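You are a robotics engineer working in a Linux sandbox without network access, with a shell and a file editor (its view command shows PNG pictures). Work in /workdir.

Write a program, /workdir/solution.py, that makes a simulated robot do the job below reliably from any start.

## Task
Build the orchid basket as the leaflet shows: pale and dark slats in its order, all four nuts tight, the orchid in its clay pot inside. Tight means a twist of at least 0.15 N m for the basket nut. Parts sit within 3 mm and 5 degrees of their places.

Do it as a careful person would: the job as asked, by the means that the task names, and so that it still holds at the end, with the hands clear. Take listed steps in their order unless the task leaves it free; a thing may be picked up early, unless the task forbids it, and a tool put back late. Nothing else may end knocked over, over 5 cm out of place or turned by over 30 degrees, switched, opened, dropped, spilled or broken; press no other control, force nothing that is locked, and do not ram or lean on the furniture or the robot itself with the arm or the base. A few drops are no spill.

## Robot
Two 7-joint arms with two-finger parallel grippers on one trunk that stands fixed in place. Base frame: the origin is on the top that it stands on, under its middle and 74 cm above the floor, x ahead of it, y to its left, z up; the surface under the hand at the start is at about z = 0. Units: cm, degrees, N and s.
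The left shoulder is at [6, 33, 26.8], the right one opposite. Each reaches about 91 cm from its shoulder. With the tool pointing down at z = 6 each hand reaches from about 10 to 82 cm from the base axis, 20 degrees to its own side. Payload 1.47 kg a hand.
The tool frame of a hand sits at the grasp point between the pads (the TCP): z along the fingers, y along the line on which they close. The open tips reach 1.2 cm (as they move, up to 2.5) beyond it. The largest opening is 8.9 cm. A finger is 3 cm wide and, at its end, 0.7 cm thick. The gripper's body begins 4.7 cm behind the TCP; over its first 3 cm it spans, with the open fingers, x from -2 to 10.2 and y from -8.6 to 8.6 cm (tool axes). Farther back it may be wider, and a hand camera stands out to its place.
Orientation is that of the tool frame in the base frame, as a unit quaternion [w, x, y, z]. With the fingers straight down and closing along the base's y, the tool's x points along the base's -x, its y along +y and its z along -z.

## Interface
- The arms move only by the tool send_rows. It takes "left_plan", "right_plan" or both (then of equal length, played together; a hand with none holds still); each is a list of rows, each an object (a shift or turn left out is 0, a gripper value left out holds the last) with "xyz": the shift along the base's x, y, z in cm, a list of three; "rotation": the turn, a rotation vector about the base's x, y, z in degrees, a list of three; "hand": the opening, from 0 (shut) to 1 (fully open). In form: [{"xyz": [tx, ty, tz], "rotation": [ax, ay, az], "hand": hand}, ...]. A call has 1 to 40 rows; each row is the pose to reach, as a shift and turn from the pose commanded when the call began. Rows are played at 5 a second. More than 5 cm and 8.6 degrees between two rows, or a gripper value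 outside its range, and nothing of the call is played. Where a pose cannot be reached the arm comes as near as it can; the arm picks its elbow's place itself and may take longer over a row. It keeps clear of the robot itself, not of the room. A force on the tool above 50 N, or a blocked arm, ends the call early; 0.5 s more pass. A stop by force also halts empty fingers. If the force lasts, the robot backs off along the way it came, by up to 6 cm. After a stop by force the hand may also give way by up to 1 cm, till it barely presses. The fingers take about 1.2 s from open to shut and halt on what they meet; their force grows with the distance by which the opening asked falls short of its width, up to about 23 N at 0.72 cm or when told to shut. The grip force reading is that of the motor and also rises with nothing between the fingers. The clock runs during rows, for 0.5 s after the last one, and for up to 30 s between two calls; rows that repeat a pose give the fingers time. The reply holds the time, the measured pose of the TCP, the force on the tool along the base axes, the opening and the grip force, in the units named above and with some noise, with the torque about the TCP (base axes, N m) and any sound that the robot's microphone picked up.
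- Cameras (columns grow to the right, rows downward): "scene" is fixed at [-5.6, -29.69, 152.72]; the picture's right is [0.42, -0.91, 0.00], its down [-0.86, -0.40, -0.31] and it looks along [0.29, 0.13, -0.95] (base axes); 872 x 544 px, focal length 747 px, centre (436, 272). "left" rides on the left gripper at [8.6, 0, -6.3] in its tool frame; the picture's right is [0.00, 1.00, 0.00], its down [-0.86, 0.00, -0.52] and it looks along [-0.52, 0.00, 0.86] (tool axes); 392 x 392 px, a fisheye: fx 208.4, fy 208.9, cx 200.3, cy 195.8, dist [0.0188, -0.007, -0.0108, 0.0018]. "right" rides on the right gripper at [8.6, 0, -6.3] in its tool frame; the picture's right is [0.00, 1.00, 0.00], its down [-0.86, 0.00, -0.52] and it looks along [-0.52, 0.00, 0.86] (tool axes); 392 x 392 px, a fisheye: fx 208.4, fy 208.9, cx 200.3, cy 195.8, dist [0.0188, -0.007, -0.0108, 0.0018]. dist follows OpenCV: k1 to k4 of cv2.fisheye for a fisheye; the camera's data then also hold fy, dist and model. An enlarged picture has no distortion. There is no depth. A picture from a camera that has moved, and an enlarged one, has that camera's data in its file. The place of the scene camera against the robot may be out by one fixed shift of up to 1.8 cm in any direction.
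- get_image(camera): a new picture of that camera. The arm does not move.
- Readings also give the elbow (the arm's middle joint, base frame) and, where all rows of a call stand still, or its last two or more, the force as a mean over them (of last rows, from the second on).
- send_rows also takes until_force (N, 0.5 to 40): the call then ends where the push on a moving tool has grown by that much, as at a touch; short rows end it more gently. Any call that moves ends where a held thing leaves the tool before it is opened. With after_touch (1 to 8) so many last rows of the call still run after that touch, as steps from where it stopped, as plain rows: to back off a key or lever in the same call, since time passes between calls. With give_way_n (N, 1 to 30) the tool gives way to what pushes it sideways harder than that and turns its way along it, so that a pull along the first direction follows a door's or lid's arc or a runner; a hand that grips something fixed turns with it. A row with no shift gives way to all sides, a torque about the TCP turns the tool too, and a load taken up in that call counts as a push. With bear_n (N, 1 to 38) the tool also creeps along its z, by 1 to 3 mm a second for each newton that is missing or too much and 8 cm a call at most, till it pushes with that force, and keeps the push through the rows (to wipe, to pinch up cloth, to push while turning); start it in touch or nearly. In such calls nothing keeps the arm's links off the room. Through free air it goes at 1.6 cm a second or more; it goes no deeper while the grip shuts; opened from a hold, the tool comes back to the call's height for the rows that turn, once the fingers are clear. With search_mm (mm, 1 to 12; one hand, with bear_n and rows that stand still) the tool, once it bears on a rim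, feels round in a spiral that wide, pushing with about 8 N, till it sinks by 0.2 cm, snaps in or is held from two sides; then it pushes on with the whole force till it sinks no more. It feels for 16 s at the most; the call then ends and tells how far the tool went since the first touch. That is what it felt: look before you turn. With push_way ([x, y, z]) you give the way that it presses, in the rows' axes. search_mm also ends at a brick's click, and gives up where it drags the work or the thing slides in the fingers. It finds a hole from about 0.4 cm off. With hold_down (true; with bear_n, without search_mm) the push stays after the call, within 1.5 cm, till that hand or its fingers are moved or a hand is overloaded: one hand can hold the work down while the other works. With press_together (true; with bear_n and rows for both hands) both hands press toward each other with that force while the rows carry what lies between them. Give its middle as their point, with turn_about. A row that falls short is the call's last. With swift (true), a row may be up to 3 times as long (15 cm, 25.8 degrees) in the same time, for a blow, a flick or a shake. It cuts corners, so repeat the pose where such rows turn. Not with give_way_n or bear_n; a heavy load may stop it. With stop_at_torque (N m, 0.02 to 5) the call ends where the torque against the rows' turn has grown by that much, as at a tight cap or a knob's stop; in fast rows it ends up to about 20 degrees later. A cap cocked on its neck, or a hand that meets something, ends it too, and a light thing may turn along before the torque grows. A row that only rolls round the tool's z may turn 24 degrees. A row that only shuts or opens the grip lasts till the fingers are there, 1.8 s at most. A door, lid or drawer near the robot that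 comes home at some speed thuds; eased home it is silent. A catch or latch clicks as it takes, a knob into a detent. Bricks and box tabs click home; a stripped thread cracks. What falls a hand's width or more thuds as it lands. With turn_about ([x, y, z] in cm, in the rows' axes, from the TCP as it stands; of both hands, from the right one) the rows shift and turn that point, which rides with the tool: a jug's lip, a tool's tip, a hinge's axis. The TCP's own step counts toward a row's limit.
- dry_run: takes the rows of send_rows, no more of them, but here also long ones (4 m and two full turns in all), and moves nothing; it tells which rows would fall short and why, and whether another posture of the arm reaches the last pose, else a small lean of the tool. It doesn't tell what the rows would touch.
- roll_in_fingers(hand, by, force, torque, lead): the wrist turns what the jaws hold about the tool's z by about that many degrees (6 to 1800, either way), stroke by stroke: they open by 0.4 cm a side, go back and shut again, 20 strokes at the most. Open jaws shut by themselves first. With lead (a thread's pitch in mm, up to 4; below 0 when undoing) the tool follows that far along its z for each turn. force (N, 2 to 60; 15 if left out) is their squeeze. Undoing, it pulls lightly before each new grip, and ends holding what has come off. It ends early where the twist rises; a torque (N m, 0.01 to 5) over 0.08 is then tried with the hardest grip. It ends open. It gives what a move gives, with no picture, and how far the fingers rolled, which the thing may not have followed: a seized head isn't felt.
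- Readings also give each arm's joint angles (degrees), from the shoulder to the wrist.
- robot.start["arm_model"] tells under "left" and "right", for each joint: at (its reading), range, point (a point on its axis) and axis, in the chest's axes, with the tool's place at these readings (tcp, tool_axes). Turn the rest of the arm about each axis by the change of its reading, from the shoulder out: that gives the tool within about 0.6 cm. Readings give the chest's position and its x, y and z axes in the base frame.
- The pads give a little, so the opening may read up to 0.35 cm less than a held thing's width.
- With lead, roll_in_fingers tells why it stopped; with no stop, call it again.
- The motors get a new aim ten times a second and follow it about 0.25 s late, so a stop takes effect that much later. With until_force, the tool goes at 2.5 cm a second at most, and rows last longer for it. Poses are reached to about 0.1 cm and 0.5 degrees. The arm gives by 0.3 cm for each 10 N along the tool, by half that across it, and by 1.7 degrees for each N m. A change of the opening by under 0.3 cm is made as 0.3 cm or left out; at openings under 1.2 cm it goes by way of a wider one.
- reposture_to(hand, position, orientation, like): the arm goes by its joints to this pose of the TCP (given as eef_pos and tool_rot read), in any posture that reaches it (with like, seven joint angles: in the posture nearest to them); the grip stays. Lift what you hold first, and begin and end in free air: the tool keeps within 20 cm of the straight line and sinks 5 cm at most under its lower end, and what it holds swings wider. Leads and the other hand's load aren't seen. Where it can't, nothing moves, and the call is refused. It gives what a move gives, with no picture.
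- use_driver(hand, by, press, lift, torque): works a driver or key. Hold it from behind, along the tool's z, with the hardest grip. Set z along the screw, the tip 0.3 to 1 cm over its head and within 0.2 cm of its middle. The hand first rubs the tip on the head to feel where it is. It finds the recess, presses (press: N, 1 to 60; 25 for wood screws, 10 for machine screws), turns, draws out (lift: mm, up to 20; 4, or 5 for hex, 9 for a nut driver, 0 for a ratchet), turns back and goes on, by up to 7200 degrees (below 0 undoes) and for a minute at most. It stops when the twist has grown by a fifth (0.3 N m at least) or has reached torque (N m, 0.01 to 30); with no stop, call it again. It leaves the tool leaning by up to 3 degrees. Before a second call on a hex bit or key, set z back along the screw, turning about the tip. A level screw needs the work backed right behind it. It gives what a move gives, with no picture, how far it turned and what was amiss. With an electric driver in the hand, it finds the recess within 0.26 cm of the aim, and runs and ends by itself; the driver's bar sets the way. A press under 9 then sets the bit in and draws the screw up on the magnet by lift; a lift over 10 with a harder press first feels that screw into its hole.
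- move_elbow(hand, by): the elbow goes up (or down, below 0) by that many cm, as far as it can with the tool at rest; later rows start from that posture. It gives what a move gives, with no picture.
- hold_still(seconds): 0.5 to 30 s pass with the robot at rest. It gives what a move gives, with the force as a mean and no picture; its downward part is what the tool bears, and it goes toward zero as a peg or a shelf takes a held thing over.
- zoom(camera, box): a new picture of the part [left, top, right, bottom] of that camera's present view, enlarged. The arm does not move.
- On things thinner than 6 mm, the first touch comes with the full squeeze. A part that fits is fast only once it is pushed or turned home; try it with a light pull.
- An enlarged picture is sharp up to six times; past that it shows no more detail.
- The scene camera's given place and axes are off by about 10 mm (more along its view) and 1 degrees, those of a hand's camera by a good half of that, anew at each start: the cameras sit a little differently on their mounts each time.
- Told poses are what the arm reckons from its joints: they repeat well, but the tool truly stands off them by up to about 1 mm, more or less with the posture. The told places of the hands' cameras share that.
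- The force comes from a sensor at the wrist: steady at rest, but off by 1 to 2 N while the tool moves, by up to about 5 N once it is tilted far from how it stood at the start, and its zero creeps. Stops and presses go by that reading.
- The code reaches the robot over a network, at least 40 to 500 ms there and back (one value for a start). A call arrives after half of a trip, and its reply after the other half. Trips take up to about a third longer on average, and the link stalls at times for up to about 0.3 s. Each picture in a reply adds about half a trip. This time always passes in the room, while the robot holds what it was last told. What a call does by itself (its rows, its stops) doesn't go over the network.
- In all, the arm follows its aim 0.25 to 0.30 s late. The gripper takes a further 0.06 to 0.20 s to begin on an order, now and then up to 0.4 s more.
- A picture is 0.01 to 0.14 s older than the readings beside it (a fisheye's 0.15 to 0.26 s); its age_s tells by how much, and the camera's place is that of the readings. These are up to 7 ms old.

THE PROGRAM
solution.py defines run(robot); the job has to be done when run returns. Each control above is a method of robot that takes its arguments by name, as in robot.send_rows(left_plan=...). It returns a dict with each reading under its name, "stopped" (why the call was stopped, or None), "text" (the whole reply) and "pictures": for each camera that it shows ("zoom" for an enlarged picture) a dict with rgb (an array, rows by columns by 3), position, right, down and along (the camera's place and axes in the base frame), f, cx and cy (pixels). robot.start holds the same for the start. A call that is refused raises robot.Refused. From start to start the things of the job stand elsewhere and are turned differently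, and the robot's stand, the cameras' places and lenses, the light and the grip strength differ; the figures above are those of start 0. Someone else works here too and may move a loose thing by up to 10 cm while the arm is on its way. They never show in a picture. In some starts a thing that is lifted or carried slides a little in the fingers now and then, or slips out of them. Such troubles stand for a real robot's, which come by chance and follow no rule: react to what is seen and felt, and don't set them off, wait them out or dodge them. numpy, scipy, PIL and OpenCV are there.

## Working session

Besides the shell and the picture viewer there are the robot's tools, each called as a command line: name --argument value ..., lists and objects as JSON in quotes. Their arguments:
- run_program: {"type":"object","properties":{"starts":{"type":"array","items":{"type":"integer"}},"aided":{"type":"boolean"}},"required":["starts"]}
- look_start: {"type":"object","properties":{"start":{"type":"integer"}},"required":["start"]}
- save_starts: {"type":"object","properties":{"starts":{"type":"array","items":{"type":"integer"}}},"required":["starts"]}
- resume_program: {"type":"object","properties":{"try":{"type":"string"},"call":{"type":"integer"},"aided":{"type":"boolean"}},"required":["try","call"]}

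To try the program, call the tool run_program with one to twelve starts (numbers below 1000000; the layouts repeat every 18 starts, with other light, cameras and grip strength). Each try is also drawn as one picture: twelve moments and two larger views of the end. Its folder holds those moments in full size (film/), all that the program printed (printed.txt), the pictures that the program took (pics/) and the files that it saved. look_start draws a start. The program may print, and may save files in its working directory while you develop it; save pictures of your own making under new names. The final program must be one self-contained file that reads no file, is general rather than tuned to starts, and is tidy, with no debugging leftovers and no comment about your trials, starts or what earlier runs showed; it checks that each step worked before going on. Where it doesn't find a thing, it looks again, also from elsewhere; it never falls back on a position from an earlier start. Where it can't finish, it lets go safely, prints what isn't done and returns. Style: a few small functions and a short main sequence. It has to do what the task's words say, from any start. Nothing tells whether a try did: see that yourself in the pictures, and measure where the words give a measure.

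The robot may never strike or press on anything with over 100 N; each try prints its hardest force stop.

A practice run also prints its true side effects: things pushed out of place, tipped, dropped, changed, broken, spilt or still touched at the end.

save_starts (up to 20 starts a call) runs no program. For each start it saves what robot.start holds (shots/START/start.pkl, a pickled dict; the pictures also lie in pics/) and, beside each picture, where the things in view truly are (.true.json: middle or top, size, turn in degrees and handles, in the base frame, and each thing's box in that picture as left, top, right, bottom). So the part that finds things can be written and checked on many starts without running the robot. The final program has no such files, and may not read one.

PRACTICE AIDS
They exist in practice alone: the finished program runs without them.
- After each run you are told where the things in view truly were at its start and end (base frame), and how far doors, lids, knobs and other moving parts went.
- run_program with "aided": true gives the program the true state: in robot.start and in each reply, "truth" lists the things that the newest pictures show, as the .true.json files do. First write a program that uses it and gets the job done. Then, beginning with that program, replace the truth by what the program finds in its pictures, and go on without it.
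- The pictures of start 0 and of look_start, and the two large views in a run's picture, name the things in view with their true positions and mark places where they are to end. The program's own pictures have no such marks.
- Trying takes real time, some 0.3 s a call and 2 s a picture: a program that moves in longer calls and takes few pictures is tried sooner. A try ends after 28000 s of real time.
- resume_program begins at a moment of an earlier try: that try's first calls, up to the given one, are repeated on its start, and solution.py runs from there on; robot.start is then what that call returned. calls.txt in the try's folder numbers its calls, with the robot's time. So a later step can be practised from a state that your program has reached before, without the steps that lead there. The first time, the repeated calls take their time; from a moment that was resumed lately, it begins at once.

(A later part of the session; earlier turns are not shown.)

```bash
cd /workdir && cat src/d_fit* src/e_arm*
```

```text
# ---------------------------------------------------------------- measuring things

def find_edges(view, points, outward, reach):
    """The first clear change of colour along each outward direction, and how strong it is."""
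    steps = np.linspace(-reach, reach, 41)
    profiles = view.sample(points[:, None] + outward[:, None] * steps[:, None])
    slope = np.linalg.norm(np.gradient(cv2.GaussianBlur(profiles, (9, 1), 1.6), axis=1), axis=2)
    inner = slope[:, 1:-1]
    peak = (inner >= slope[:, :-2]) & (inner > slope[:, 2:]) & (inner > 0.6 * inner.max(1, keepdims=True))
    rows, at = np.arange(len(points)), peak.argmax(1) + 1
    before, top, after = (slope[rows, at + k] for k in (-1, 0, 1))
    nudge = np.clip(0.5 * (before - after) / (before - 2 * top + after - 1e-6), -0.5, 0.5)
    shift = steps[at] + nudge * (steps[1] - steps[0])
    return points + outward * shift[:, None], top * peak.any(1)


def fit_outline(view, outline, start, spread, reaches):
    """Fits outline(values) -> (points, outward directions) to the picture's edges.

    Returns the values and the share of the outline that lies on an edge.
    """
    values = start = np.array(start, float)
    for reach in reaches:
        points, outward = outline(values)
        edges, strength = find_edges(view, points, outward, reach)
        seen = view.pixel(edges)
        normal = (view.pixel(edges + 0.01 * np.cross(UP, outward)) - seen)[:, ::-1] * [1, -1]
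        normal /= ((view.pixel(edges + outward * 0.01) - seen) * normal).sum(1, keepdims=True) / 0.01
        weight = np.minimum(strength / (np.median(strength) + 1e-6), 1)

        def misses(trial):
            return ((view.pixel(outline(trial)[0]) - seen) * normal).sum(1)

        values = least_squares(lambda trial: np.r_[misses(trial) * weight / (0.12 * reach), (trial - start) / spread],
                               values, loss="cauchy", x_scale=spread).x
    return values, np.mean((abs(misses(values)) < 0.07) & (weight > 0.3))


def fit_circle(view, middle, radius, reaches, hole=False):
    """The middle of a level circle, and the share of it that was seen."""
    spokes = heading(np.arange(0.0, 360, 12))

    def outline(values):
        return at_height(values, middle[2]) + values[2] * spokes, -spokes if hole else spokes

    values, share = fit_outline(view, outline, [*middle[:2], radius], [1, 1, 0.02], reaches)
    return at_height(values, middle[2]), share


def find_hole(view, near, radius, search):
    """The middle of a dark hole in a lighter level face, or None."""
    step = 0.05
    points = grid(near, search + 1, search + 1, step, near[2])
    light = cv2.GaussianBlur(view.sample(points)[..., 0], (0, 0), 0.25 * radius / step)
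    round_it = np.round(heading(np.arange(0.0, 360, 45))[:, :2] * (radius + 0.28) / step).astype(int)
    face = np.min([np.roll(light, shift, (0, 1)) for shift in round_it], axis=0)
    depth = (face - cv2.GaussianBlur(light, (0, 0), 0.3 * radius / step)) / (face + 20) * (gap(points, near) < search)
    if depth.max() < 0.12:
        return None
    middle, share = fit_circle(view, points[np.unravel_index(depth.argmax(), depth.shape)], radius, (0.25, 0.2), True)
    return middle if share > 0.35 else None


def slat_holes(view, slat, search=0.8):
    return [find_hole(view, slat.point(along, 0, slat.place[2] + SLAT_HEIGHT), SLAT_HOLE, search) for along in (-ROD_OFFSET, ROD_OFFSET)]


def measure_slat(view, slat):
    """From its holes, which seem too far apart where it lies on top of others."""
    for foot, slack in ((0.0, 0.3), (0.9, 1.0)):
        holes = slat_holes(view, replace(slat, place=at_height(slat.place, foot)), 0.5 + slack)
        if all(hole is not None for hole in holes) and abs(gap(*holes) - 2 * ROD_OFFSET) < slack:
            return replace(slat, place=at_height(sum(holes) / 2, foot), yaw=bearing(holes[1] - holes[0]))
    return None


def measure_nut(view, nut):
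    """The hole tells the place, and the height at which the rim is centred on it tells which way up the nut is."""
    hole = find_hole(view, nut.place + NUT_HEIGHT * UP, NUT_HOLE, 0.9)
    for kind, z in () if hole is None else (("nut", NUT_HEIGHT), ("nut on its head", NUT_HEIGHT - NUT_COLLAR)):
        middle, share = fit_circle(view, at_height(hole, z), NUT_RADIUS, (0.25, 0.2))
        note("   nut", kind, gap(middle, hole), share)
        if share > 0.55 and gap(middle, hole) < 0.12:
            return replace(nut, kind=kind, place=at_height(hole, 0))
    return None


def measure_pot(view, pot):
    middle, share = fit_circle(view, pot.place + POT_HEIGHT * UP, POT_RADIUS, (0.8, 0.5, 0.3, 0.2))
    note("   measure", middle, share)
    return replace(pot, place=middle - POT_HEIGHT * UP) if share > 0.45 else None


def measure_orchid(view, orchid):
    """From the light top of its cane and from its flowers."""
    step = 0.05
    points = grid(orchid.place, 2.5, 2.5, step, orchid.place[2] + CANE_TOP)
    shade = view.sample(points, colour_classes(view.rgb)["cane"])
    spot = cv2.GaussianBlur(shade, (0, 0), 0.2 / step) - cv2.GaussianBlur(shade, (0, 0), 0.6 / step)
    orchid = turn_to_flowers(view, replace(orchid, place=points[np.unravel_index(spot.argmax(), spot.shape)] - CANE_TOP * UP))
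    note("   cane", spot.max(), orchid)
    return orchid if min(spot.max(), orchid.score) > 0.1 else None


def as_it_lies(view, thing):
    """A pot or a nut as it was found or, if a picture from above says so, on its side."""
    if thing.kind == "nut" and measure_nut(view, thing):
        return thing
    classes = colour_classes(view.rgb)
    shade = classes["clay"] if thing.kind == "pot" else 1 - classes["table"]
    standing, lying = fit_silhouette(view, shade, [thing]), replace(thing, kind=f"{thing.kind} on its side")
    for turns in (18, 36, 72):
        lying = fit_silhouette(view, shade, lying.turned(turns))
    note("   lies", standing.score, lying.score, lying.place - thing.place, wrap(lying.yaw))
    return lying if lying.score > max(0.65, standing.score if thing.kind == "pot" else 0) else thing


def measure(view, thing):
    """Exactly where a part is, from a close picture; None if it doesn't show."""
    return {"nut": measure_nut, "pot": measure_pot, "orchid": measure_orchid}.get(thing.kind, measure_slat)(view, thing)


def find_rods(view, basket, capped, search):
    """The basket's place roughly, from the nearest pattern of bare metal tips and of nuts on the capped rods."""
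    step, classes, blobs = 0.1, colour_classes(view.rgb), []
    for name, z, size in (("steel", ROD_TOP - 0.5, 0.2), ("brass", STACK_TOP + NUT_HEIGHT - 0.2, 0.6)):
        metal = view.sample(grid(basket.place, search + 10, search + 10, step, z), classes[name])
        blobs.append(np.clip(cv2.GaussianBlur(metal, (0, 0), size / step) - cv2.GaussianBlur(metal, (0, 0), 3 * size / step), 0, 0.6))
    places, best = grid(basket.place, search, search, step, 0), replace(basket, score=-1)
    away = 0.005 * gap(places, basket.place)
    for turn in np.arange(-25.0, 25.1, 1):
        frame = Thing("", np.zeros(2), basket.yaw + turn)
        score = -0.002 * abs(turn) - away
        for corner in CORNERS:
            i, j = np.round((frame.point(*corner, 0)[:2] + 10) / step).astype(int)
            score += blobs[corner in capped][i:i + len(places), j:j + len(places)] / len(CORNERS)
        if score.max() > best.score:
            best = Thing("basket", places[np.unravel_index(score.argmax(), score.shape)], frame.yaw, score.max())
    return best


def rod_outline(view, rod, capped):
    """Points on the outline of a rod's tip, or of the nut on it, and the direction from which each is sought."""
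    if capped:
        spokes = heading(np.arange(0.0, 360, 18))
        return at_height(rod, STACK_TOP + NUT_HEIGHT) + NUT_RADIUS * spokes, spokes
    face = heading(bearing(rod - view.eye) + np.arange(0.0, 360, 30))
    sides = heading(bearing(rod - view.eye) + np.repeat([-90.0, 90.0], 4))
    flank = np.tile(np.linspace(STACK_TOP + 0.1, ROD_TOP - 0.7, 4), 2)[:, None] * UP
    return rod + np.r_[ROD_FACE * face + ROD_TOP * UP, ROD_RADIUS * sides + flank], np.r_[face, -sides]


def fit_rods(view, basket, corners, capped):
    """The basket's place from the outlines of these rods' tips; its score is the share that was seen."""

    def outline(values):
        frame = Thing("basket", values[:2], values[2])
        parts = [rod_outline(view, frame.point(*corner, 0), corner in capped) for corner in corners]
        return [np.concatenate(column) for column in zip(*parts)]

    values, share = fit_outline(view, outline, [*basket.place[:2], basket.yaw], [1, 1, 2], (0.3, 0.2, 0.15))
    return Thing("basket", at_height(values, 0), values[2], share)


def along_grain(view, basket):
    """The bare floor, turned so that its heading follows the grain of its wood."""
    shade = np.log(view.sample(grid(basket.place, 7, 7, 0.1, FLOOR_TOP, basket.yaw)).sum(2) + 20)
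    shade = cv2.GaussianBlur(shade, (0, 0), 2)
    along, across = (np.abs(np.median(np.diff(shade, axis=axis), axis=1 - axis)).mean() for axis in (0, 1))
    note("grain", along * 1000, across * 1000, basket.yaw)
    return replace(basket, yaw=basket.yaw + (90 if along > across else 0))


def top_edges(kind):
    """Points on the edges of a slat's or a nut's top, in its own frame, and the outward direction at each."""
    along, across, spokes = heading(0.0), heading(90.0), heading(np.arange(0.0, 360, 24))
    if kind == "nut":
        return np.r_[NUT_RADIUS * spokes, NUT_HOLE * spokes] + NUT_HEIGHT * UP, np.r_[spokes, -spokes]
    side, end = np.linspace(-7.5, 7.5, 21)[:, None] * along, np.linspace(-0.7, 0.7, 5)[:, None] * across
    parts = [(sign * ROD_OFFSET * along + SLAT_HOLE * spokes, -spokes) for sign in (1, -1)]
    parts += [(side + sign * SLAT_WIDTH / 2 * across, [sign * across] * len(side)) for sign in (1, -1)]
    parts += [(end + sign * SLAT_LENGTH / 2 * along, [sign * along] * len(end)) for sign in (1, -1)]
    points, outward = (np.concatenate(column) for column in zip(*parts))
    return points + SLAT_HEIGHT * UP, outward


def find_hold(view, hand, hold, kind):
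    """Roughly how a part sits in the fingers, where it may have slid or tipped."""
    points, outward = top_edges(kind)
    log = cv2.GaussianBlur(np.log(view.rgb + 20), (0, 0), 0.8)
    slopes = np.dstack([np.linalg.norm(np.gradient(log, axis=axis), axis=2) for axis in (0, 1)])
    slopes /= slopes + 0.05
    slides = np.array(list(product(np.arange(-2.5, 2.51, 0.1), [0], np.arange(-0.8, 0.81, 0.1))))
    trials = []
    for tip in np.arange(-15.0, 15.1, 1):
        seen = view.sample(carried(hand, replace(hold, lean=hold.lean + tip), points - slides[:, None]), slopes)
        match = (seen * abs(outward[:, :2])).sum(2).mean(1) - 0.03 * abs(slides[:, 2]) - 0.002 * abs(tip)
        trials.append((match.max(), tip, match.argmax()))
    _, tip, slide = max(trials)
    return Pose(hold.place + slides[slide], hold.yaw, hold.lean + tip)


def fit_hold(view, hand, hold, kind, turns):
    """Exactly how a part sits in the fingers, and the share of its outline that was seen.

    turns tells by how many degrees the yaw and the lean of the given hold may be out.
    """
    points, outward = top_edges(kind)
    inside = (abs(view.pixel(carried(hand, hold, points)) / len(view.rgb) - 0.5) < 0.46).all(1)
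    points, outward = points[inside], outward[inside]

    def outline(values):
        on, beside = carried(hand, Pose(values[:3], *values[3:]), np.array([points, points + outward]))
        return on, beside - on

    values, share = fit_outline(view, outline, [*hold.place, hold.yaw, hold.lean], [0.3, 0.3, 0.3, *turns], (0.2, 0.15, 0.15))
    return Pose(values[:3], *values[3:]), share


def fit_mount(views):
    """How a hand camera really sits, from the slats' holes as seen from several poses."""
    marks, sightings = [], []
    for number, view in enumerate(views):
        plan = Plan(view, 22.0)
        for slat in plan.slats("pale") + plan.slats("dark"):
            for hole in slat_holes(view, slat):
                if hole is None or gap(hole, view.eye) > 1.3 * view.eye[2]:
                    continue
                known = [k for k, mark in enumerate(marks) if gap(mark, hole) < 2.0]
                marks += [] if known else [hole]
                sightings.append((number, known[0] if known else len(marks) - 1, *view.pixel(hole)))
    if len(sightings) - len(marks) < 10:
        return None
    sightings = np.array(sightings)
    numbers, which = sightings[:, :2].T.astype(int)

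    def misses(values):
        places = np.c_[values[6:].reshape(-1, 2), np.full(len(marks), SLAT_HEIGHT)]
        pixels = np.array([View(view.picture, values[:6]).pixel(places) for view in views])
        return np.r_[(pixels[numbers, which] - sightings[:, 2:]).ravel() / 0.4, values[:6]]

    start = np.r_[np.zeros(6), np.array(marks)[:, :2].ravel()]
    fit = least_squares(misses, least_squares(misses, start, loss="soft_l1").x, loss="cauchy")
    note("mount", fit.x[:6], len(sightings), len(marks), np.median(abs(fit.fun)) * 0.4)
    return fit.x[:6] if np.median(abs(fit.fun)) < 1.2 else None



# ---------------------------------------------------------------- arms

def finger_reach(opening):
    """How far the fingertips stand out beyond the TCP."""
    return np.sqrt(30.25 - (opening / 2 - 0.9) ** 2) - 3


def clearance(pose, opening, obstacles):
    """The least distance from the hand, and the way it comes in by, to any of these points."""
    tip, half = finger_reach(opening), opening / 2
    back, front, side, end = np.array([
        (-1.5, 1.5, half + 0.75, tip), (-1.5, 1.5, half + 1.35, tip - 1.4), (-1.5, 1.5, half + 2.0, tip - 3.3),
        (-1.5, 1.5, half + 3.4, tip - 4.6), (-0.9, 0.9, 5.7 + 0.34 * opening, tip - 6.0),
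        (-3.0, 3.0, 5.3, -4.5), (-3.9, 3.9, 5.3, -8.0), (-5.8, 11.0, 2.5, -8.5), (7.0, 11.0, 2.5, -6.0),
    ]).T[..., None]
    x, y, z = ((obstacles[gap(obstacles, pose.place) < 26 + abs(pose.lean) / 7] - pose.place) @ pose.turn.as_matrix()).T
    return np.max([back - x, x - front, abs(y) - side, z - end], axis=0).min(initial=9.0)


class Arm:
    def __init__(self, robot, side, readings):
        self.robot, self.side, self.readings = robot, side, readings
        self.model = {name: np.array(value) for name, value in robot.start["arm_model"][side].items()}
        self.outward = 1 if side == "left" else -1
        self.shoulder = self.model["point"][0] + robot.start["chest position"]
        self.mount = np.zeros(6)
        self.wall = self.shoulder[1] + 14 if side == "left" else np.inf  # the y that the arm stays short of

    def read(self, name):
        return np.array(self.readings[f"{self.side}_{name}"])

    def call(self, control, **arguments):
        reply = getattr(self.robot, control)(**arguments)
        self.readings.update(reply)
        return reply

    @property
    def turn(self):
        return Rotation.from_quat(np.roll(self.read("tool_rot"), -1))

    @property
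    def pose(self):
        yaw = bearing(self.turn.apply([0, 1, 0])) + 90
        return Pose(self.read("eef_pos"), yaw, (pointing_down(yaw).inv() * self.turn).as_rotvec(degrees=True)[1])

    @property
    def width(self):
        return float(self.read("grip_width"))

    def holds(self, kind):
        return abs(self.width - GRASPS[kind].width) < 0.4 and self.read("grasp_force") > 1.5

    def twist(self, pose):
        """How far the wrist is turned from having the camera on the far side of the hand."""
        return wrap(pose.yaw - bearing(pose.place - self.shoulder))

    def strain(self, pose):
        """How awkward a pose is for the arm; infinite where it is out of reach or too near the wall."""
        flange, twist = pose.place - 24.7 * pose.way - self.shoulder, abs(self.twist(pose))
        offset = np.cross(pose.way, np.cross(at_height(flange, 0), pose.way))
        wrist = flange - 7.6 * offset / np.linalg.norm(offset)
        stretch, radius = np.linalg.norm(wrist), np.hypot(*flange[:2])
        folded = ramp(stretch, 15.3, 10.0)  # this close in, the elbow swings out sideways
        if folded >= 1 or stretch > 63.5 or twist > 170 or min(gap(pose.place, self.shoulder), radius) < 13 + twist / 30:
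            return np.inf
        if self.shoulder[1] + (35 if folded else max(wrist[1], flange[1] - 2) + 8) > self.wall or self.shoulder[2] + wrist[2] < 11:
            return np.inf
        return abs(radius - 40) / 20 + (twist / 110) ** 2 + 10 * folded + max(twist - 145, 0) * 2

    def links(self, angles):
        """The joints' points and axes, the TCP and the tool's axes at these joint angles."""
        changes = Rotation.from_rotvec(self.model["axis"] * (angles - self.model["at"])[:, None], degrees=True).as_matrix()
        turn, shift, points, axes = np.eye(3), self.shoulder - self.model["point"][0], [], []
        for point, axis, change in zip(self.model["point"], self.model["axis"], changes):
            points.append(turn @ point + shift)
            axes.append(turn @ axis)
            turn = turn @ change
            shift = points[-1] - turn @ point
        return points, axes, turn @ self.model["tcp"] + shift, turn @ self.model["tool_axes"].T

    def posture(self, pose):
        """Joint angles for a pose, with the elbow as high as the wall allows."""
        goal = pose.turn.as_matrix()

        def misses(angles):
            points, axes, tcp, tool = self.links(angles)
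            elbow = points[3][1] + max(8 * axes[3][1], 0) + 5
            return np.r_[tcp - pose.place, 30 * (tool - goal).ravel(), 0.003 * angles[2], 0.3 * max(elbow - self.wall, 0)]

        azimuth = bearing(pose.place - self.shoulder)
        plain = [-0.7 * self.outward * azimuth, -15, 0, 130, 0, 70, self.outward * self.twist(pose)]
        return least_squares(misses, plain, xtol=1e-4).x

    def is_at(self, pose, within):
        return np.linalg.norm(self.pose.place - pose.place) < within and (self.turn * pose.turn.inv()).magnitude() < 0.1 * within

    def reposture(self, pose):
        try:
            reply = self.call("reposture_to", hand=self.side, position=pose.place.tolist(),
                              orientation=np.roll(pose.turn.as_quat(), 1).tolist(), like=self.posture(pose).tolist())
        except self.robot.Refused as e:
            note("REFUSED", self.side, pose.place, pose.yaw, pose.lean, str(e)[:200])
            return False
        return not reply["stopped"]

    def swing(self, goal):
        """A move above everything, round the shoulder, in legs that end in chosen postures. True on arrival."""
        self.rise(min(goal.place[2], TRAVEL))
        if self.is_at(goal, 0.5):
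            return True
        if abs(goal.lean) > STEEP:
            return self.swing(replace(goal, lean=0.0)) and self.move(goal, rest=2) and self.is_at(goal, 1.0)
        if abs(self.pose.lean) > STEEP:
            self.move(replace(self.pose, lean=0.0))
        start, end = (np.array([gap(pose.place, self.shoulder), bearing(pose.place - self.shoulder),
                                pose.place[2], self.twist(pose), pose.lean]) for pose in (self.pose, goal))
        wrist = self.outward * self.read("joint angles")[6]
        start[3] = wrist + wrap(start[3] - wrist)
        shares = np.linspace(0, 1, int(max(abs(end - start)[:2] / (20, 50))) + 2)
        astray = abs(self.posture(self.pose) - self.read("joint angles"))[2] > 10
        for radius, azimuth, z, twist, lean in start + (end - start) * shares[0 if astray else 1:, None]:
            if not self.reposture(Pose(at_height(self.shoulder + radius * heading(azimuth), z), azimuth + twist, lean)):
                return False
        return self.is_at(goal, 0.5)

    def play(self, rows, **options):
        """Plays rows with this hand. False if something stopped them."""
        return not self.call("send_rows", **{f"{self.side}_plan": rows}, **options)["stopped"]

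    def move(self, goal, step=4.0, rest=0, **options):
        """A straight move, with rows at rest after it. False if something stopped it."""
        here, turn = self.pose.place, (goal.turn * self.turn.inv()).as_rotvec(degrees=True)
        count = min(int(max(np.linalg.norm(goal.place - here) / step, np.linalg.norm(turn) / 7)) + 1, 40 - rest)
        rows = [{"xyz": ((goal.place - here) * share).tolist(), "rotation": (turn * share).tolist()}
                for share in np.minimum(np.arange(1, count + rest + 1) / count, 1)]
        return self.play(rows, **options)

    def rise(self, z):
        """Draws the hand back along its fingers to height z."""
        for _ in range(3):
            if self.pose.place[2] < z - 1:
                self.move(self.pose.drawn_to(z), 3.0)

    def feel(self, goal, rest=0, step=0.5, force=4.0):
        """A slow straight move that ends at a touch. True on arrival."""
        return self.move(goal, step, rest, until_force=force) and self.is_at(goal, 0.5)

    def settle(self, goal):
        """A short move that is corrected until the readings agree."""
        for _ in range(4):
            if not self.move(goal, 1.0, rest=2):
                return False
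            if gap(self.pose.place, goal.place) < 0.06 and abs(wrap(self.pose.yaw - goal.yaw)) < 0.35:
                break
        return self.is_at(goal, 0.3)

    def grip(self, opening):
        if abs(opening - self.width) > 0.2:
            self.play([{"hand": opening / FULL_OPENING}])

    def roll(self, angle):
        """Screws what is between the fingers on or off. Returns the angle rolled and why it stopped, if it did."""
        reply = self.call("roll_in_fingers", hand=self.side, by=angle, lead=float(np.sign(angle)) * NUT_PITCH_MM, torque=NUT_TWIST)
        return reply["fingers rolled"], reply["stopped"]

    def look(self):
        return View(self.call("get_image", camera=self.side)["pictures"][self.side], self.mount)

    def zoom(self, view, points):
        """An enlarged picture of points that lie in a view just taken."""
        pixels = view.pixel(points).reshape(-1, 2)
        half = np.clip(np.ptp(pixels, axis=0).max() / 2, 30, 150)
        middle = np.clip((pixels.max(0) + pixels.min(0)) / 2, half, len(view.rgb) - half)
        box = [*(middle - half).tolist(), *(middle + half).tolist()]
        return View(self.call("zoom", camera=self.side, box=box)["pictures"]["zoom"], self.mount)
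```

```bash
cd /workdir && cat src/f_table* src/g_job*
```

```text
# ---------------------------------------------------------------- what lies where

def slat_places(layer):
    """Where the two slats of a layer go, in the basket's frame."""
    yaw, foot = 90 * (layer % 2), FLOOR_TOP + layer * SLAT_HEIGHT
    return [Thing(LAYERS[layer], ROD_OFFSET * heading(yaw + side) + foot * UP, yaw, 0.0) for side in (-90, 90)]


def surface(thing):
    """Points on the top of a part, with some room round the tall ones."""
    if thing.kind in LAYERS:
        return grid(thing.place, SLAT_LENGTH / 2, SLAT_WIDTH / 2, 0.98, thing.place[2] + SLAT_HEIGHT, thing.yaw).reshape(-1, 3)
    if thing.kind == "orchid":
        spike = grid(thing.point(4.2, 0, 0), 5, 2, 1.0, STAND_TOP + ORCHID_TOP + 0.5, thing.yaw).reshape(-1, 3)
        leaves = grid(thing.place, 7, 2, 1.0, STAND_TOP + 17, thing.yaw).reshape(-1, 3)
        return np.r_[spike, leaves, circle(thing.place, STAND_RADIUS, 6.0)]
    return thing.place + (round_body(thing).reshape(-1, 3) - thing.place) * 1.1


class Table:
    """What has been seen on the table so far."""

    def __init__(self, arms):
        self.arms = arms
        self.things, self.leaflet, self.missed = [], [], []
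        self.basket, self.laid, self.capped = None, [], []
        self.lacking = None  # a kind of slat for which fainter sightings count too
        self.sides = [min(arm.shoulder[1] for arm in arms) - 9, max(arm.shoulder[1] for arm in arms) + 14]

    def parts(self, part):
        return [thing for thing in self.things if thing.part == part]

    def forget(self, thing):
        self.things = [old for old in self.things if not thing.is_same(old)]

    def follow_basket(self, plan):
        """Finds the bare floor by its outline, and the growing basket by its rods."""
        for found in [find_rods(plan.view, self.basket, self.capped, 11.0)] if self.laid else plan.floors():
            if self.basket is None:
                self.basket = found
            elif found.score > 0.25 and plan.covers(found) and gap(found.place, self.basket.place) > 1.0:
                note("   basket follows", found.place, found.yaw, found.score)
                self.basket = replace(found, yaw=self.basket.yaw + wrap(found.yaw - self.basket.yaw, 90))

    def take_in(self, view):
        """Brings the map up to date with a picture taken with an empty hand, and returns the parts that it shows."""
        plan = Plan(view)
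        span = [*plan.table_span(), *self.sides]
        self.sides = [min(span), max(span)]
        self.arms[0].wall = self.sides[1] - 1
        self.leaflet += [edge for edge in plan.leaflet_edge() if all(gap(edge, known) > 2 for known in self.leaflet)]
        self.follow_basket(plan)
        if self.basket is not None:
            plan.hidden = [self.basket.box(FLOOR_HALF + 0.5, FLOOR_TOP + (len(self.laid) + 1) // 2 * SLAT_HEIGHT)]
        found = [slat for kind in ("pale", "dark") for slat in plan.slats(kind, 0.5 if kind == self.lacking else 0.62)]
        found += plan.nuts() + plan.pots() + plan.orchids()
        found = [thing for thing in found if self.basket is None or max(map(abs, self.basket.local(thing.place))) > FLOOR_HALF]
        self.things = [old for old in self.things if old.part in ("pot", "orchid") or not plan.covers(old)]
        for new in found:
            if plan.covers(new) or all(new.score > old.score for old in self.things if new.is_same(old)):
                self.forget(new)
                self.things.append(new)
        return found

    def obstacles(self, without=()):
        """Points that a hand has to keep clear of."""
        parts = [surface(thing) for thing in self.things if not any(other.is_same(thing) for other in without)]
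        for z in (2.0, 12.0, 22.0, 32.0):
            parts += [circle(post, 6.5, z) for post in (*(arm.shoulder for arm in self.arms), (2 - z / 8, 0))]
            parts += [grid((40, y), 40, 0, 1.5, z)[:, 0] for y in (self.sides[0] - 3, self.sides[1] + 2)]
        for edge, back in product(self.leaflet, np.arange(0.0, 18, 1.5)):
            parts.append(grid(edge + [back, 0, 0], 0, 4.5, 1.5, 1.25 * back + 1)[0])
        if self.basket is not None and self.basket not in without:
            parts.append(grid(self.basket.place, FLOOR_HALF, FLOOR_HALF, 1.0, FLOOR_TOP, self.basket.yaw).reshape(-1, 3))
            parts += [surface(self.basket.locate(slat)) + 0.2 * UP for slat in self.laid[-4:]]
            parts += [circle(self.basket.point(*corner, 0), 1.0, ROD_TOP + 1) for corner in CORNERS]
            parts.append(circle(self.basket.place, POT_RADIUS + 0.5, FLOOR_TOP + POT_HEIGHT + 0.5))
        return np.concatenate(parts)

    def urgency(self, thing):
        """From 0 to 1: how much the finished stack would be in the way of a hand that picks this thing up."""
        stack = np.concatenate([surface(self.basket.locate(slat)) for layer in (5, 6) for slat in slat_places(layer)])
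        grasp = GRASPS[thing.kind]
        return ramp(max(clearance(turned.hand(Pose(grasp.height * UP, 0.0)), grasp.opening, stack) for turned in thing.turned()), 1.0, -1.5)

    def rest_pose(self, arm):
        """Where an arm waits: turned outward as far as the table's side allows, with its elbow out of the way."""
        aside = np.clip((arm.outward * (self.sides[arm.outward > 0] - arm.shoulder[1]) - 12) / 36, -0.1, 0.85)
        azimuth = arm.outward * np.degrees(np.arcsin(aside))
        return Pose(at_height(arm.shoulder + (20 + 19 * aside) * heading(azimuth), 34), azimuth)

    def effort(self, arm, pose, kind, obstacles):
        """How awkward it is for an arm to come down to this pose; infinite if it can't."""
        grasp = GRASPS[kind]
        other = next(other for other in self.arms if other is not arm)
        top, steep = pose.drawn_to(grasp.travel), abs(pose.lean) > STEEP
        hand = np.array([pose.place, top.place, top.place + 10 * heading(pose.yaw), top.place - 24.7 * steep * pose.way])
        apart = min((gap(hand, body) + [0, 0, 4, 0]).min() for body in (other.shoulder, self.rest_pose(other).place))
        strain = max(arm.strain(pose), arm.strain(top), arm.strain(replace(top, lean=0.0)) if steep else 0)
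        if apart < 20 or strain == np.inf:
            return np.inf
        heights = np.arange(pose.place[2], grasp.travel, 3.0) if steep else pose.place[2:]
        room = min(clearance(pose.at(z), grasp.opening, obstacles) for z in heights)
        if room < 0.1:
            return np.inf
        misses = sum(1 + 5 * (abs(wrap(pose.yaw - old.yaw)) + abs(pose.lean - old.lean) < 10)
                     for user, old in self.missed if user is arm and gap(old.place, pose.place) < 4)
        return strain + misses + 3 * ramp(room, 1.2, 0) + 14 * ramp(apart, 26, 20)


# ---------------------------------------------------------------- fetching parts

@dataclass
class Errand:
    """Which arm takes which part and how; goal is its place in the basket's frame, or None if it has to be passed on."""
    cost: float
    arm: Arm = None
    thing: Thing = None
    hold: Pose = None
    goal: Thing = None

    @property
    def held(self):
        return self.arm.holds(self.thing.kind)

    @property
    def grasp(self):
        return GRASPS[self.thing.kind]

    @property
    def pose(self):
        return self.thing.hand(self.hold)


def righted(hold, kind):
    """The hold and the kind with which a part is set down: a toppled one is tipped up on the way."""
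    if kind not in RIGHTING:
        return hold, kind
    kind, turn, height = RIGHTING[kind]
    lean = hold.lean + turn * heading(hold.yaw)[0]
    return Pose(height * UP - 2 * np.sin(np.radians(lean)) * heading(hold.yaw), hold.yaw, lean), kind


def holds_for(kind):
    grasp = GRASPS[kind]
    for offset, lean, yaw in product(grasp.offsets, grasp.leans, (0, 180) if grasp.turns == 1 else (0,)):
        tilt = np.sin(np.radians(lean))
        hold = Pose(np.array([offset, 0, grasp.height + 1.2 * abs(tilt)]) - 2 * tilt * heading(yaw), yaw, lean)
        if -46 < righted(hold, kind)[0].lean < 81:
            yield hold


def is_fit_to_use(hold, kind):
    """Whether a part can go into the basket as it is held."""
    return kind not in RIGHTING and -3.3 < hold.place[0] < 2.0 and abs(hold.lean) < (5 if kind == "nut" else 16)


class Hands:
    """Both arms, of which one works at a time."""

    def __init__(self, robot):
        readings = dict(robot.start)
        self.arms = [Arm(robot, side, readings) for side in ("left", "right")]
        self.table = Table(self.arms)
        self.errand = None
        for arm in self.arms:
            if arm.side in robot.start["pictures"]:
                self.table.take_in(View(robot.start["pictures"][arm.side], arm.mount))

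    def use(self, arm):
        for other in self.arms:
            if other is not arm and not other.is_at(self.table.rest_pose(other), 3):
                other.swing(self.table.rest_pose(other))
        return arm

    def survey(self, round_number=0):
        """Looks over the whole table; each round does so from other places."""
        shift, yaw = (0, 7, -5)[round_number % 3], (0, 25, -25)[round_number % 3]
        for arm in self.arms:
            self.use(arm)
            rows = [30 + shift, 49 + shift / 2]
            for y in np.arange(9.0 + shift, 75, 21):
                limit = arm.outward * self.table.sides[arm.outward > 0] - 16
                for x in rows:
                    pose = Pose(np.array([x, arm.outward * min(y, limit), 35]), yaw)
                    if arm.strain(pose) < np.inf and arm.swing(pose):
                        self.table.take_in(arm.look())
                if y > arm.outward * self.table.sides[arm.outward > 0] - 24:
                    break
                rows.reverse()

    def calibrate(self, arm):
        """Finds how an arm's camera sits by looking at the slats from five poses."""
        slats = np.array([thing.place for thing in self.table.things if thing.kind in LAYERS]).reshape(-1, 3)
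        obstacles, sites = self.table.obstacles(), []
        for site in grid((36, arm.shoulder[1]), 15, 33, 3, 0).reshape(-1, 3):
            azimuth = bearing(site - arm.shoulder)
            poses = [Pose(at_height(site, z), azimuth + twist)
                     for twist, z in ((-90, 17), (0, 26), (0, 16), (0, 9), (90, 17))]
            sites.append((ramp(gap(slats, site), 20, 8).sum(), poses))
        tries = 0
        self.use(arm).grip(SLAT_GRASP.opening)
        for _, poses in sorted(sites, key=lambda site: -site[0]):
            if tries < 3 and all(self.table.effort(arm, pose, "pale", obstacles) < 2.0 for pose in poses):
                views, tries = [], tries + 1
                for pose in poses:
                    if (arm.is_at(pose.at(arm.pose.place[2]), 1) or arm.swing(pose.at(TRAVEL))) and arm.feel(pose, rest=2):
                        views.append(arm.look())
                mount = fit_mount(views)
                if mount is not None:
                    arm.mount = mount
                    return
        raise Failed(f"the {arm.side} camera could not be calibrated")

    def delivery(self, arm, hold, kind, goals, obstacles):
        """The least effort with which a part in this hold gets to one of the goals, and that goal."""
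        if not is_fit_to_use(hold, kind):
            return np.inf, None
        efforts = [self.table.effort(arm, self.table.basket.locate(goal).hand(hold), kind, obstacles) + goal.score for goal in goals]
        return min(efforts) + 0.4 * abs(hold.lean), goals[np.argmin(efforts)]

    def plan(self, things, goals):
        """The easiest way to take one of these things, or None; parts that lie in the basket's way go first."""
        best, around = Errand(np.inf), self.table.obstacles([self.table.basket, *things])
        nearby = {thing: self.table.obstacles([thing]) for thing in things}
        delay = {thing: 20 * (1 - self.table.urgency(thing)) for thing in things}
        ways = [(*self.delivery(arm, hold, kind, goals, around), arm, hold, kind)
                for kind in sorted({thing.kind for thing in goals + things}) for arm, hold in product(self.arms, holds_for(kind))]
        relay = min(way[0] for way in ways) + (np.inf if goals[0].kind == "orchid" else 10)
        for (effort, goal, arm, hold, kind), thing in product(ways, things):
            cost = min(effort, relay) + 0.35 * abs(hold.place[0]) + 0.15 * abs(hold.lean) + delay[thing]
            for turned in thing.turned() if thing.kind == kind and cost < best.cost else []:
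                total = cost + self.table.effort(arm, turned.hand(hold), kind, nearby[thing])
                if total < best.cost:
                    best = Errand(total, arm, turned, hold, goal if effort < relay else None)
        return best if best.arm else None

    def look_over(self, errand):
        """Looks at a part from above. Returns what is there of its sort, as it lies."""
        arm, meant = self.use(errand.arm), errand.thing
        over = Pose(at_height(meant.place, errand.grasp.travel), errand.pose.yaw)
        is_round = meant.part in ("pot", "nut")
        arm.swing(over if is_round and arm.strain(over) < np.inf else errand.pose.drawn_to(errand.grasp.travel))
        view = arm.look()
        self.table.forget(meant)
        seen = [thing for thing in self.table.take_in(view) if thing.part == meant.part and gap(thing.place, meant.place) < 3.5]
        return [as_it_lies(arm.zoom(view, thing.box(1.5 * errand.grasp.width, 0)), thing) for thing in seen] if is_round else seen

    def hover(self, errand):
        arm, pose = self.use(errand.arm), errand.pose
        arm.grip(errand.grasp.opening)
        return arm.swing(pose.drawn_to(TRAVEL)) and arm.feel(pose.drawn_to(pose.place[2] + HOVER), rest=2)

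    def tip_over(self, errand):
        """A slat that shows no holes stands on its edge: one finger tips it over, toward the side with more room."""
        arm, obstacles = errand.arm, self.table.obstacles([errand.thing])
        start = errand.pose.at(errand.pose.place[2] + 0.75)
        ends = [replace(start, place=start.place + 3.0 * heading(start.yaw + side) + 1.1 * UP) for side in (-90, 90)]
        end = max(ends, key=lambda end: clearance(end.at(errand.pose.place[2]), errand.grasp.opening, obstacles))
        if arm.feel(start):
            arm.feel(end, step=0.3)
        note("   tipped over", arm.pose.place - end.place)

    def approach(self, errand, goals):
        """Hovers over a part and measures it. Returns the errand for the part as it really lies, or None."""
        seen = self.look_over(errand)
        while seen and (planned := self.plan(seen, goals)):
            errand, seen = planned, []
            if self.hover(errand):
                thing = errand.thing if errand.thing.kind in RIGHTING else measure(errand.arm.look(), errand.thing)
                if thing and thing.kind == errand.thing.kind:
                    return replace(errand, thing=thing)
                note("   measured", thing)
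                if thing:
                    seen = [thing]
                elif errand.thing.kind in LAYERS:
                    self.tip_over(errand)
        note("   no plan" if seen else "   not taken", errand.thing)
        self.table.missed.append((errand.arm, errand.pose))
        return None

    def pick(self, errand):
        """Lifts the part over which the hand hovers. True if it is in the hand."""
        arm, pose, grasp = errand.arm, errand.pose, errand.grasp
        if arm.settle(pose.drawn_to(pose.place[2] + HOVER - 1)) and arm.feel(pose):
            arm.grip(grasp.squeeze)
            if errand.held:
                self.errand = errand
                self.table.forget(errand.thing)
                arm.move(arm.pose.at(arm.pose.place[2] + grasp.lift), 2.0)
            else:
                note("   not gripped", arm.width)
                arm.grip(grasp.opening)
        arm.rise(grasp.travel)
        note("   pick", errand.thing.kind, arm.side, pose.place, "yaw", wrap(pose.yaw), "tw", arm.twist(pose), "hold", errand.hold.place[0], errand.hold.lean, "cost", errand.cost, "w", arm.width, errand.goal is not None, "" if errand.held else "LOST")
        if not errand.held:
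            self.table.missed.append((arm, pose))
            self.table.take_in(arm.look())
        return errand.held

    def put_down(self, errand, spot):
        """Lowers the held part until it stands at the spot or, if the arm doesn't get there, right below the hand."""
        arm, pose = errand.arm, spot.hand(errand.hold)
        note("   put down", spot.kind, spot.place, spot.yaw, errand.hold.lean)
        if not arm.swing(pose.at(errand.grasp.travel)):
            pose = arm.pose.at(pose.place[2])
        for z, force in ((7.0, 4.0), (-0.3, 4.0), (-0.3, 7.0)):
            if errand.held and arm.pose.place[2] > pose.place[2] + z + 0.8:
                arm.feel(pose.at(pose.place[2] + z), force=force)
        note("   at", arm.pose.place - pose.place, errand.held)
        if errand.held:
            arm.grip(errand.grasp.opening)
            self.table.things.append(spot)
        arm.rise(errand.grasp.travel)

    def free_spots(self, errand, goals):
        """Clear spots on the table from which a held part can be taken on toward a goal, the best first."""
        arm, kind = errand.arm, errand.thing.kind
        obstacles = self.table.obstacles()
        nearest = cKDTree(obstacles[:, :2])
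        places = grid((38, np.mean(self.table.sides)), 18, 44, 2, 0).reshape(-1, 3)
        spots = [Thing(kind, place, yaw) for place in places for yaw in ((0, 45, 90, 135) if kind in LAYERS else (0,))]
        room = [min(nearest.query(surface(spot)[:, :2])[0].min(), 6) for spot in spots]
        for number in np.argsort([gap(spot.place, self.table.basket.place) / 30 - free for spot, free in zip(spots, room)]):
            if room[number] > 2:
                turns = spots[number].turned(2 if kind in LAYERS else 12)
                efforts = {spot: self.table.effort(arm, spot.hand(errand.hold), kind, obstacles) for spot in turns}
                spot = min(efforts, key=efforts.get)
                onward = efforts[spot] < 4 and self.plan([spot], goals)
                if onward and (onward.goal or abs(errand.hold.lean) > STEEP):
                    yield spot

    def set_aside(self, errand, goals):
        """Sets a part down where it can be taken up again; a toppled one is righted on the way."""
        hold, kind = righted(errand.hold, errand.thing.kind)
        errand = replace(errand, hold=hold, thing=replace(errand.thing, kind=kind))
        for spot in islice(self.free_spots(errand, goals), 4):
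            if errand.arm.swing(spot.hand(hold).at(errand.grasp.travel)):
                self.put_down(errand, spot)
                return
            note("   spot not reached", spot, errand.arm.pose)
            self.table.missed.append((errand.arm, spot.hand(hold)))
        raise Failed(f"there is no free spot to set the {errand.thing.part} part down")

    def fetch(self, goals):
        """Picks up a part for one of these places; where that is needed, it is first righted or passed on over the table."""
        part, surveys, self.table.lacking = goals[0].kind, 0, None
        for attempt in range(16):
            errand = self.plan(self.table.parts(part), goals)
            if errand is None or attempt == 8:
                surveys += 1
                if surveys > 3:
                    break
                note("   survey", self.table.parts(part))
                self.table.lacking = part
                self.survey(surveys)
            elif (errand := self.approach(errand, goals)) and self.pick(errand):
                if errand.goal:
                    return errand
                self.set_aside(errand, goals)
        raise Failed(f"no {part} part could be picked up")

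    def locate_basket(self, arm, pose, aside=0.0):
        """Measures the basket from above its middle, with the hand turned and as high as in pose."""
        table = self.table
        for back, shift in ((4.5, 0), (4.5, 1.5), (1.5, -1.5), (4.5, 0), (7.5, 3.0)):
            arm.swing(replace(pose, place=Thing("", table.basket.place, pose.yaw).point(-back, aside + shift, pose.place[2])))
            view = arm.look()
            rough = find_rods(view, table.basket, table.capped, 11.0)
            note("   basket", rough.place[:2], rough.yaw, rough.score)
            if rough.score > 0.15:
                in_place, table.basket = gap(rough.place, table.basket.place) < 2.5, rough
                exact = fit_rods(arm.zoom(view, rough.box(ROD_OFFSET + 2, ROD_TOP)[1::2]), rough, CORNERS, table.capped)
                note("   basket", exact.place[:2], exact.yaw, exact.score)
                if in_place and exact.score > 0.5:
                    table.basket = exact
                    return view
        raise Failed("the basket's rods are not to be seen")

    def pose_for(self, errand, foot=None, aside=0.0):
        """The hand's pose with its part at the goal; or over it, with the part's foot at some height."""
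        goal = self.table.basket.locate(errand.goal)
        return replace(goal, place=goal.point(0, aside, foot or goal.place[2])).hand(errand.hold)

    def aim(self, errand, hole, aside):
        """Hovers by the goal and measures the held part and the rod for its hole in one picture. True if both showed."""
        arm, kind = errand.arm, errand.thing.kind
        self.locate_basket(arm, self.pose_for(errand).at(TRAVEL))
        hover = self.pose_for(errand, ROD_TOP + (2.5 if kind == "nut" else 1.7), aside)
        if not (errand.held and arm.swing(hover.at(TRAVEL)) and arm.feel(hover, rest=2)):
            return False
        view = arm.look()
        hold, whole = fit_hold(view, arm.pose, find_hold(view, arm.pose, errand.hold, kind), kind, (0.01 if kind == "nut" else 1, 2))
        corner = errand.goal.point(hole, 0, 0)[:2]
        round_hole = carried(arm.pose, hold, Thing(kind, np.array([hole + 0.2, 0])).box(1.9, SLAT_HEIGHT))
        close = arm.zoom(view, np.r_[round_hole, circle(self.table.basket.point(*corner, 0), 0.9, ROD_TOP - 0.7)])
        first = hold
        hold, near = fit_hold(close, arm.pose, hold, kind, (0.01, 2 if kind == "nut" else 0.01))
        basket = fit_rods(close, self.table.basket, [corner], [])
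        note("   aim", first.place, whole, hold.place, hold.yaw, hold.lean, near, "rod", (basket.point(*corner, 0) - self.table.basket.point(*corner, 0))[:2], basket.score)
        if min(whole, near) > 0.55:
            errand.hold = hold
        if basket.score > 0.5:
            self.table.basket = basket
        return min(whole, near) > 0.55 and is_fit_to_use(hold, kind)

    def let_go(self):
        if self.errand is not None and self.errand.held:
            self.put_down(self.errand, self.errand.thing)
        self.use(None)
```

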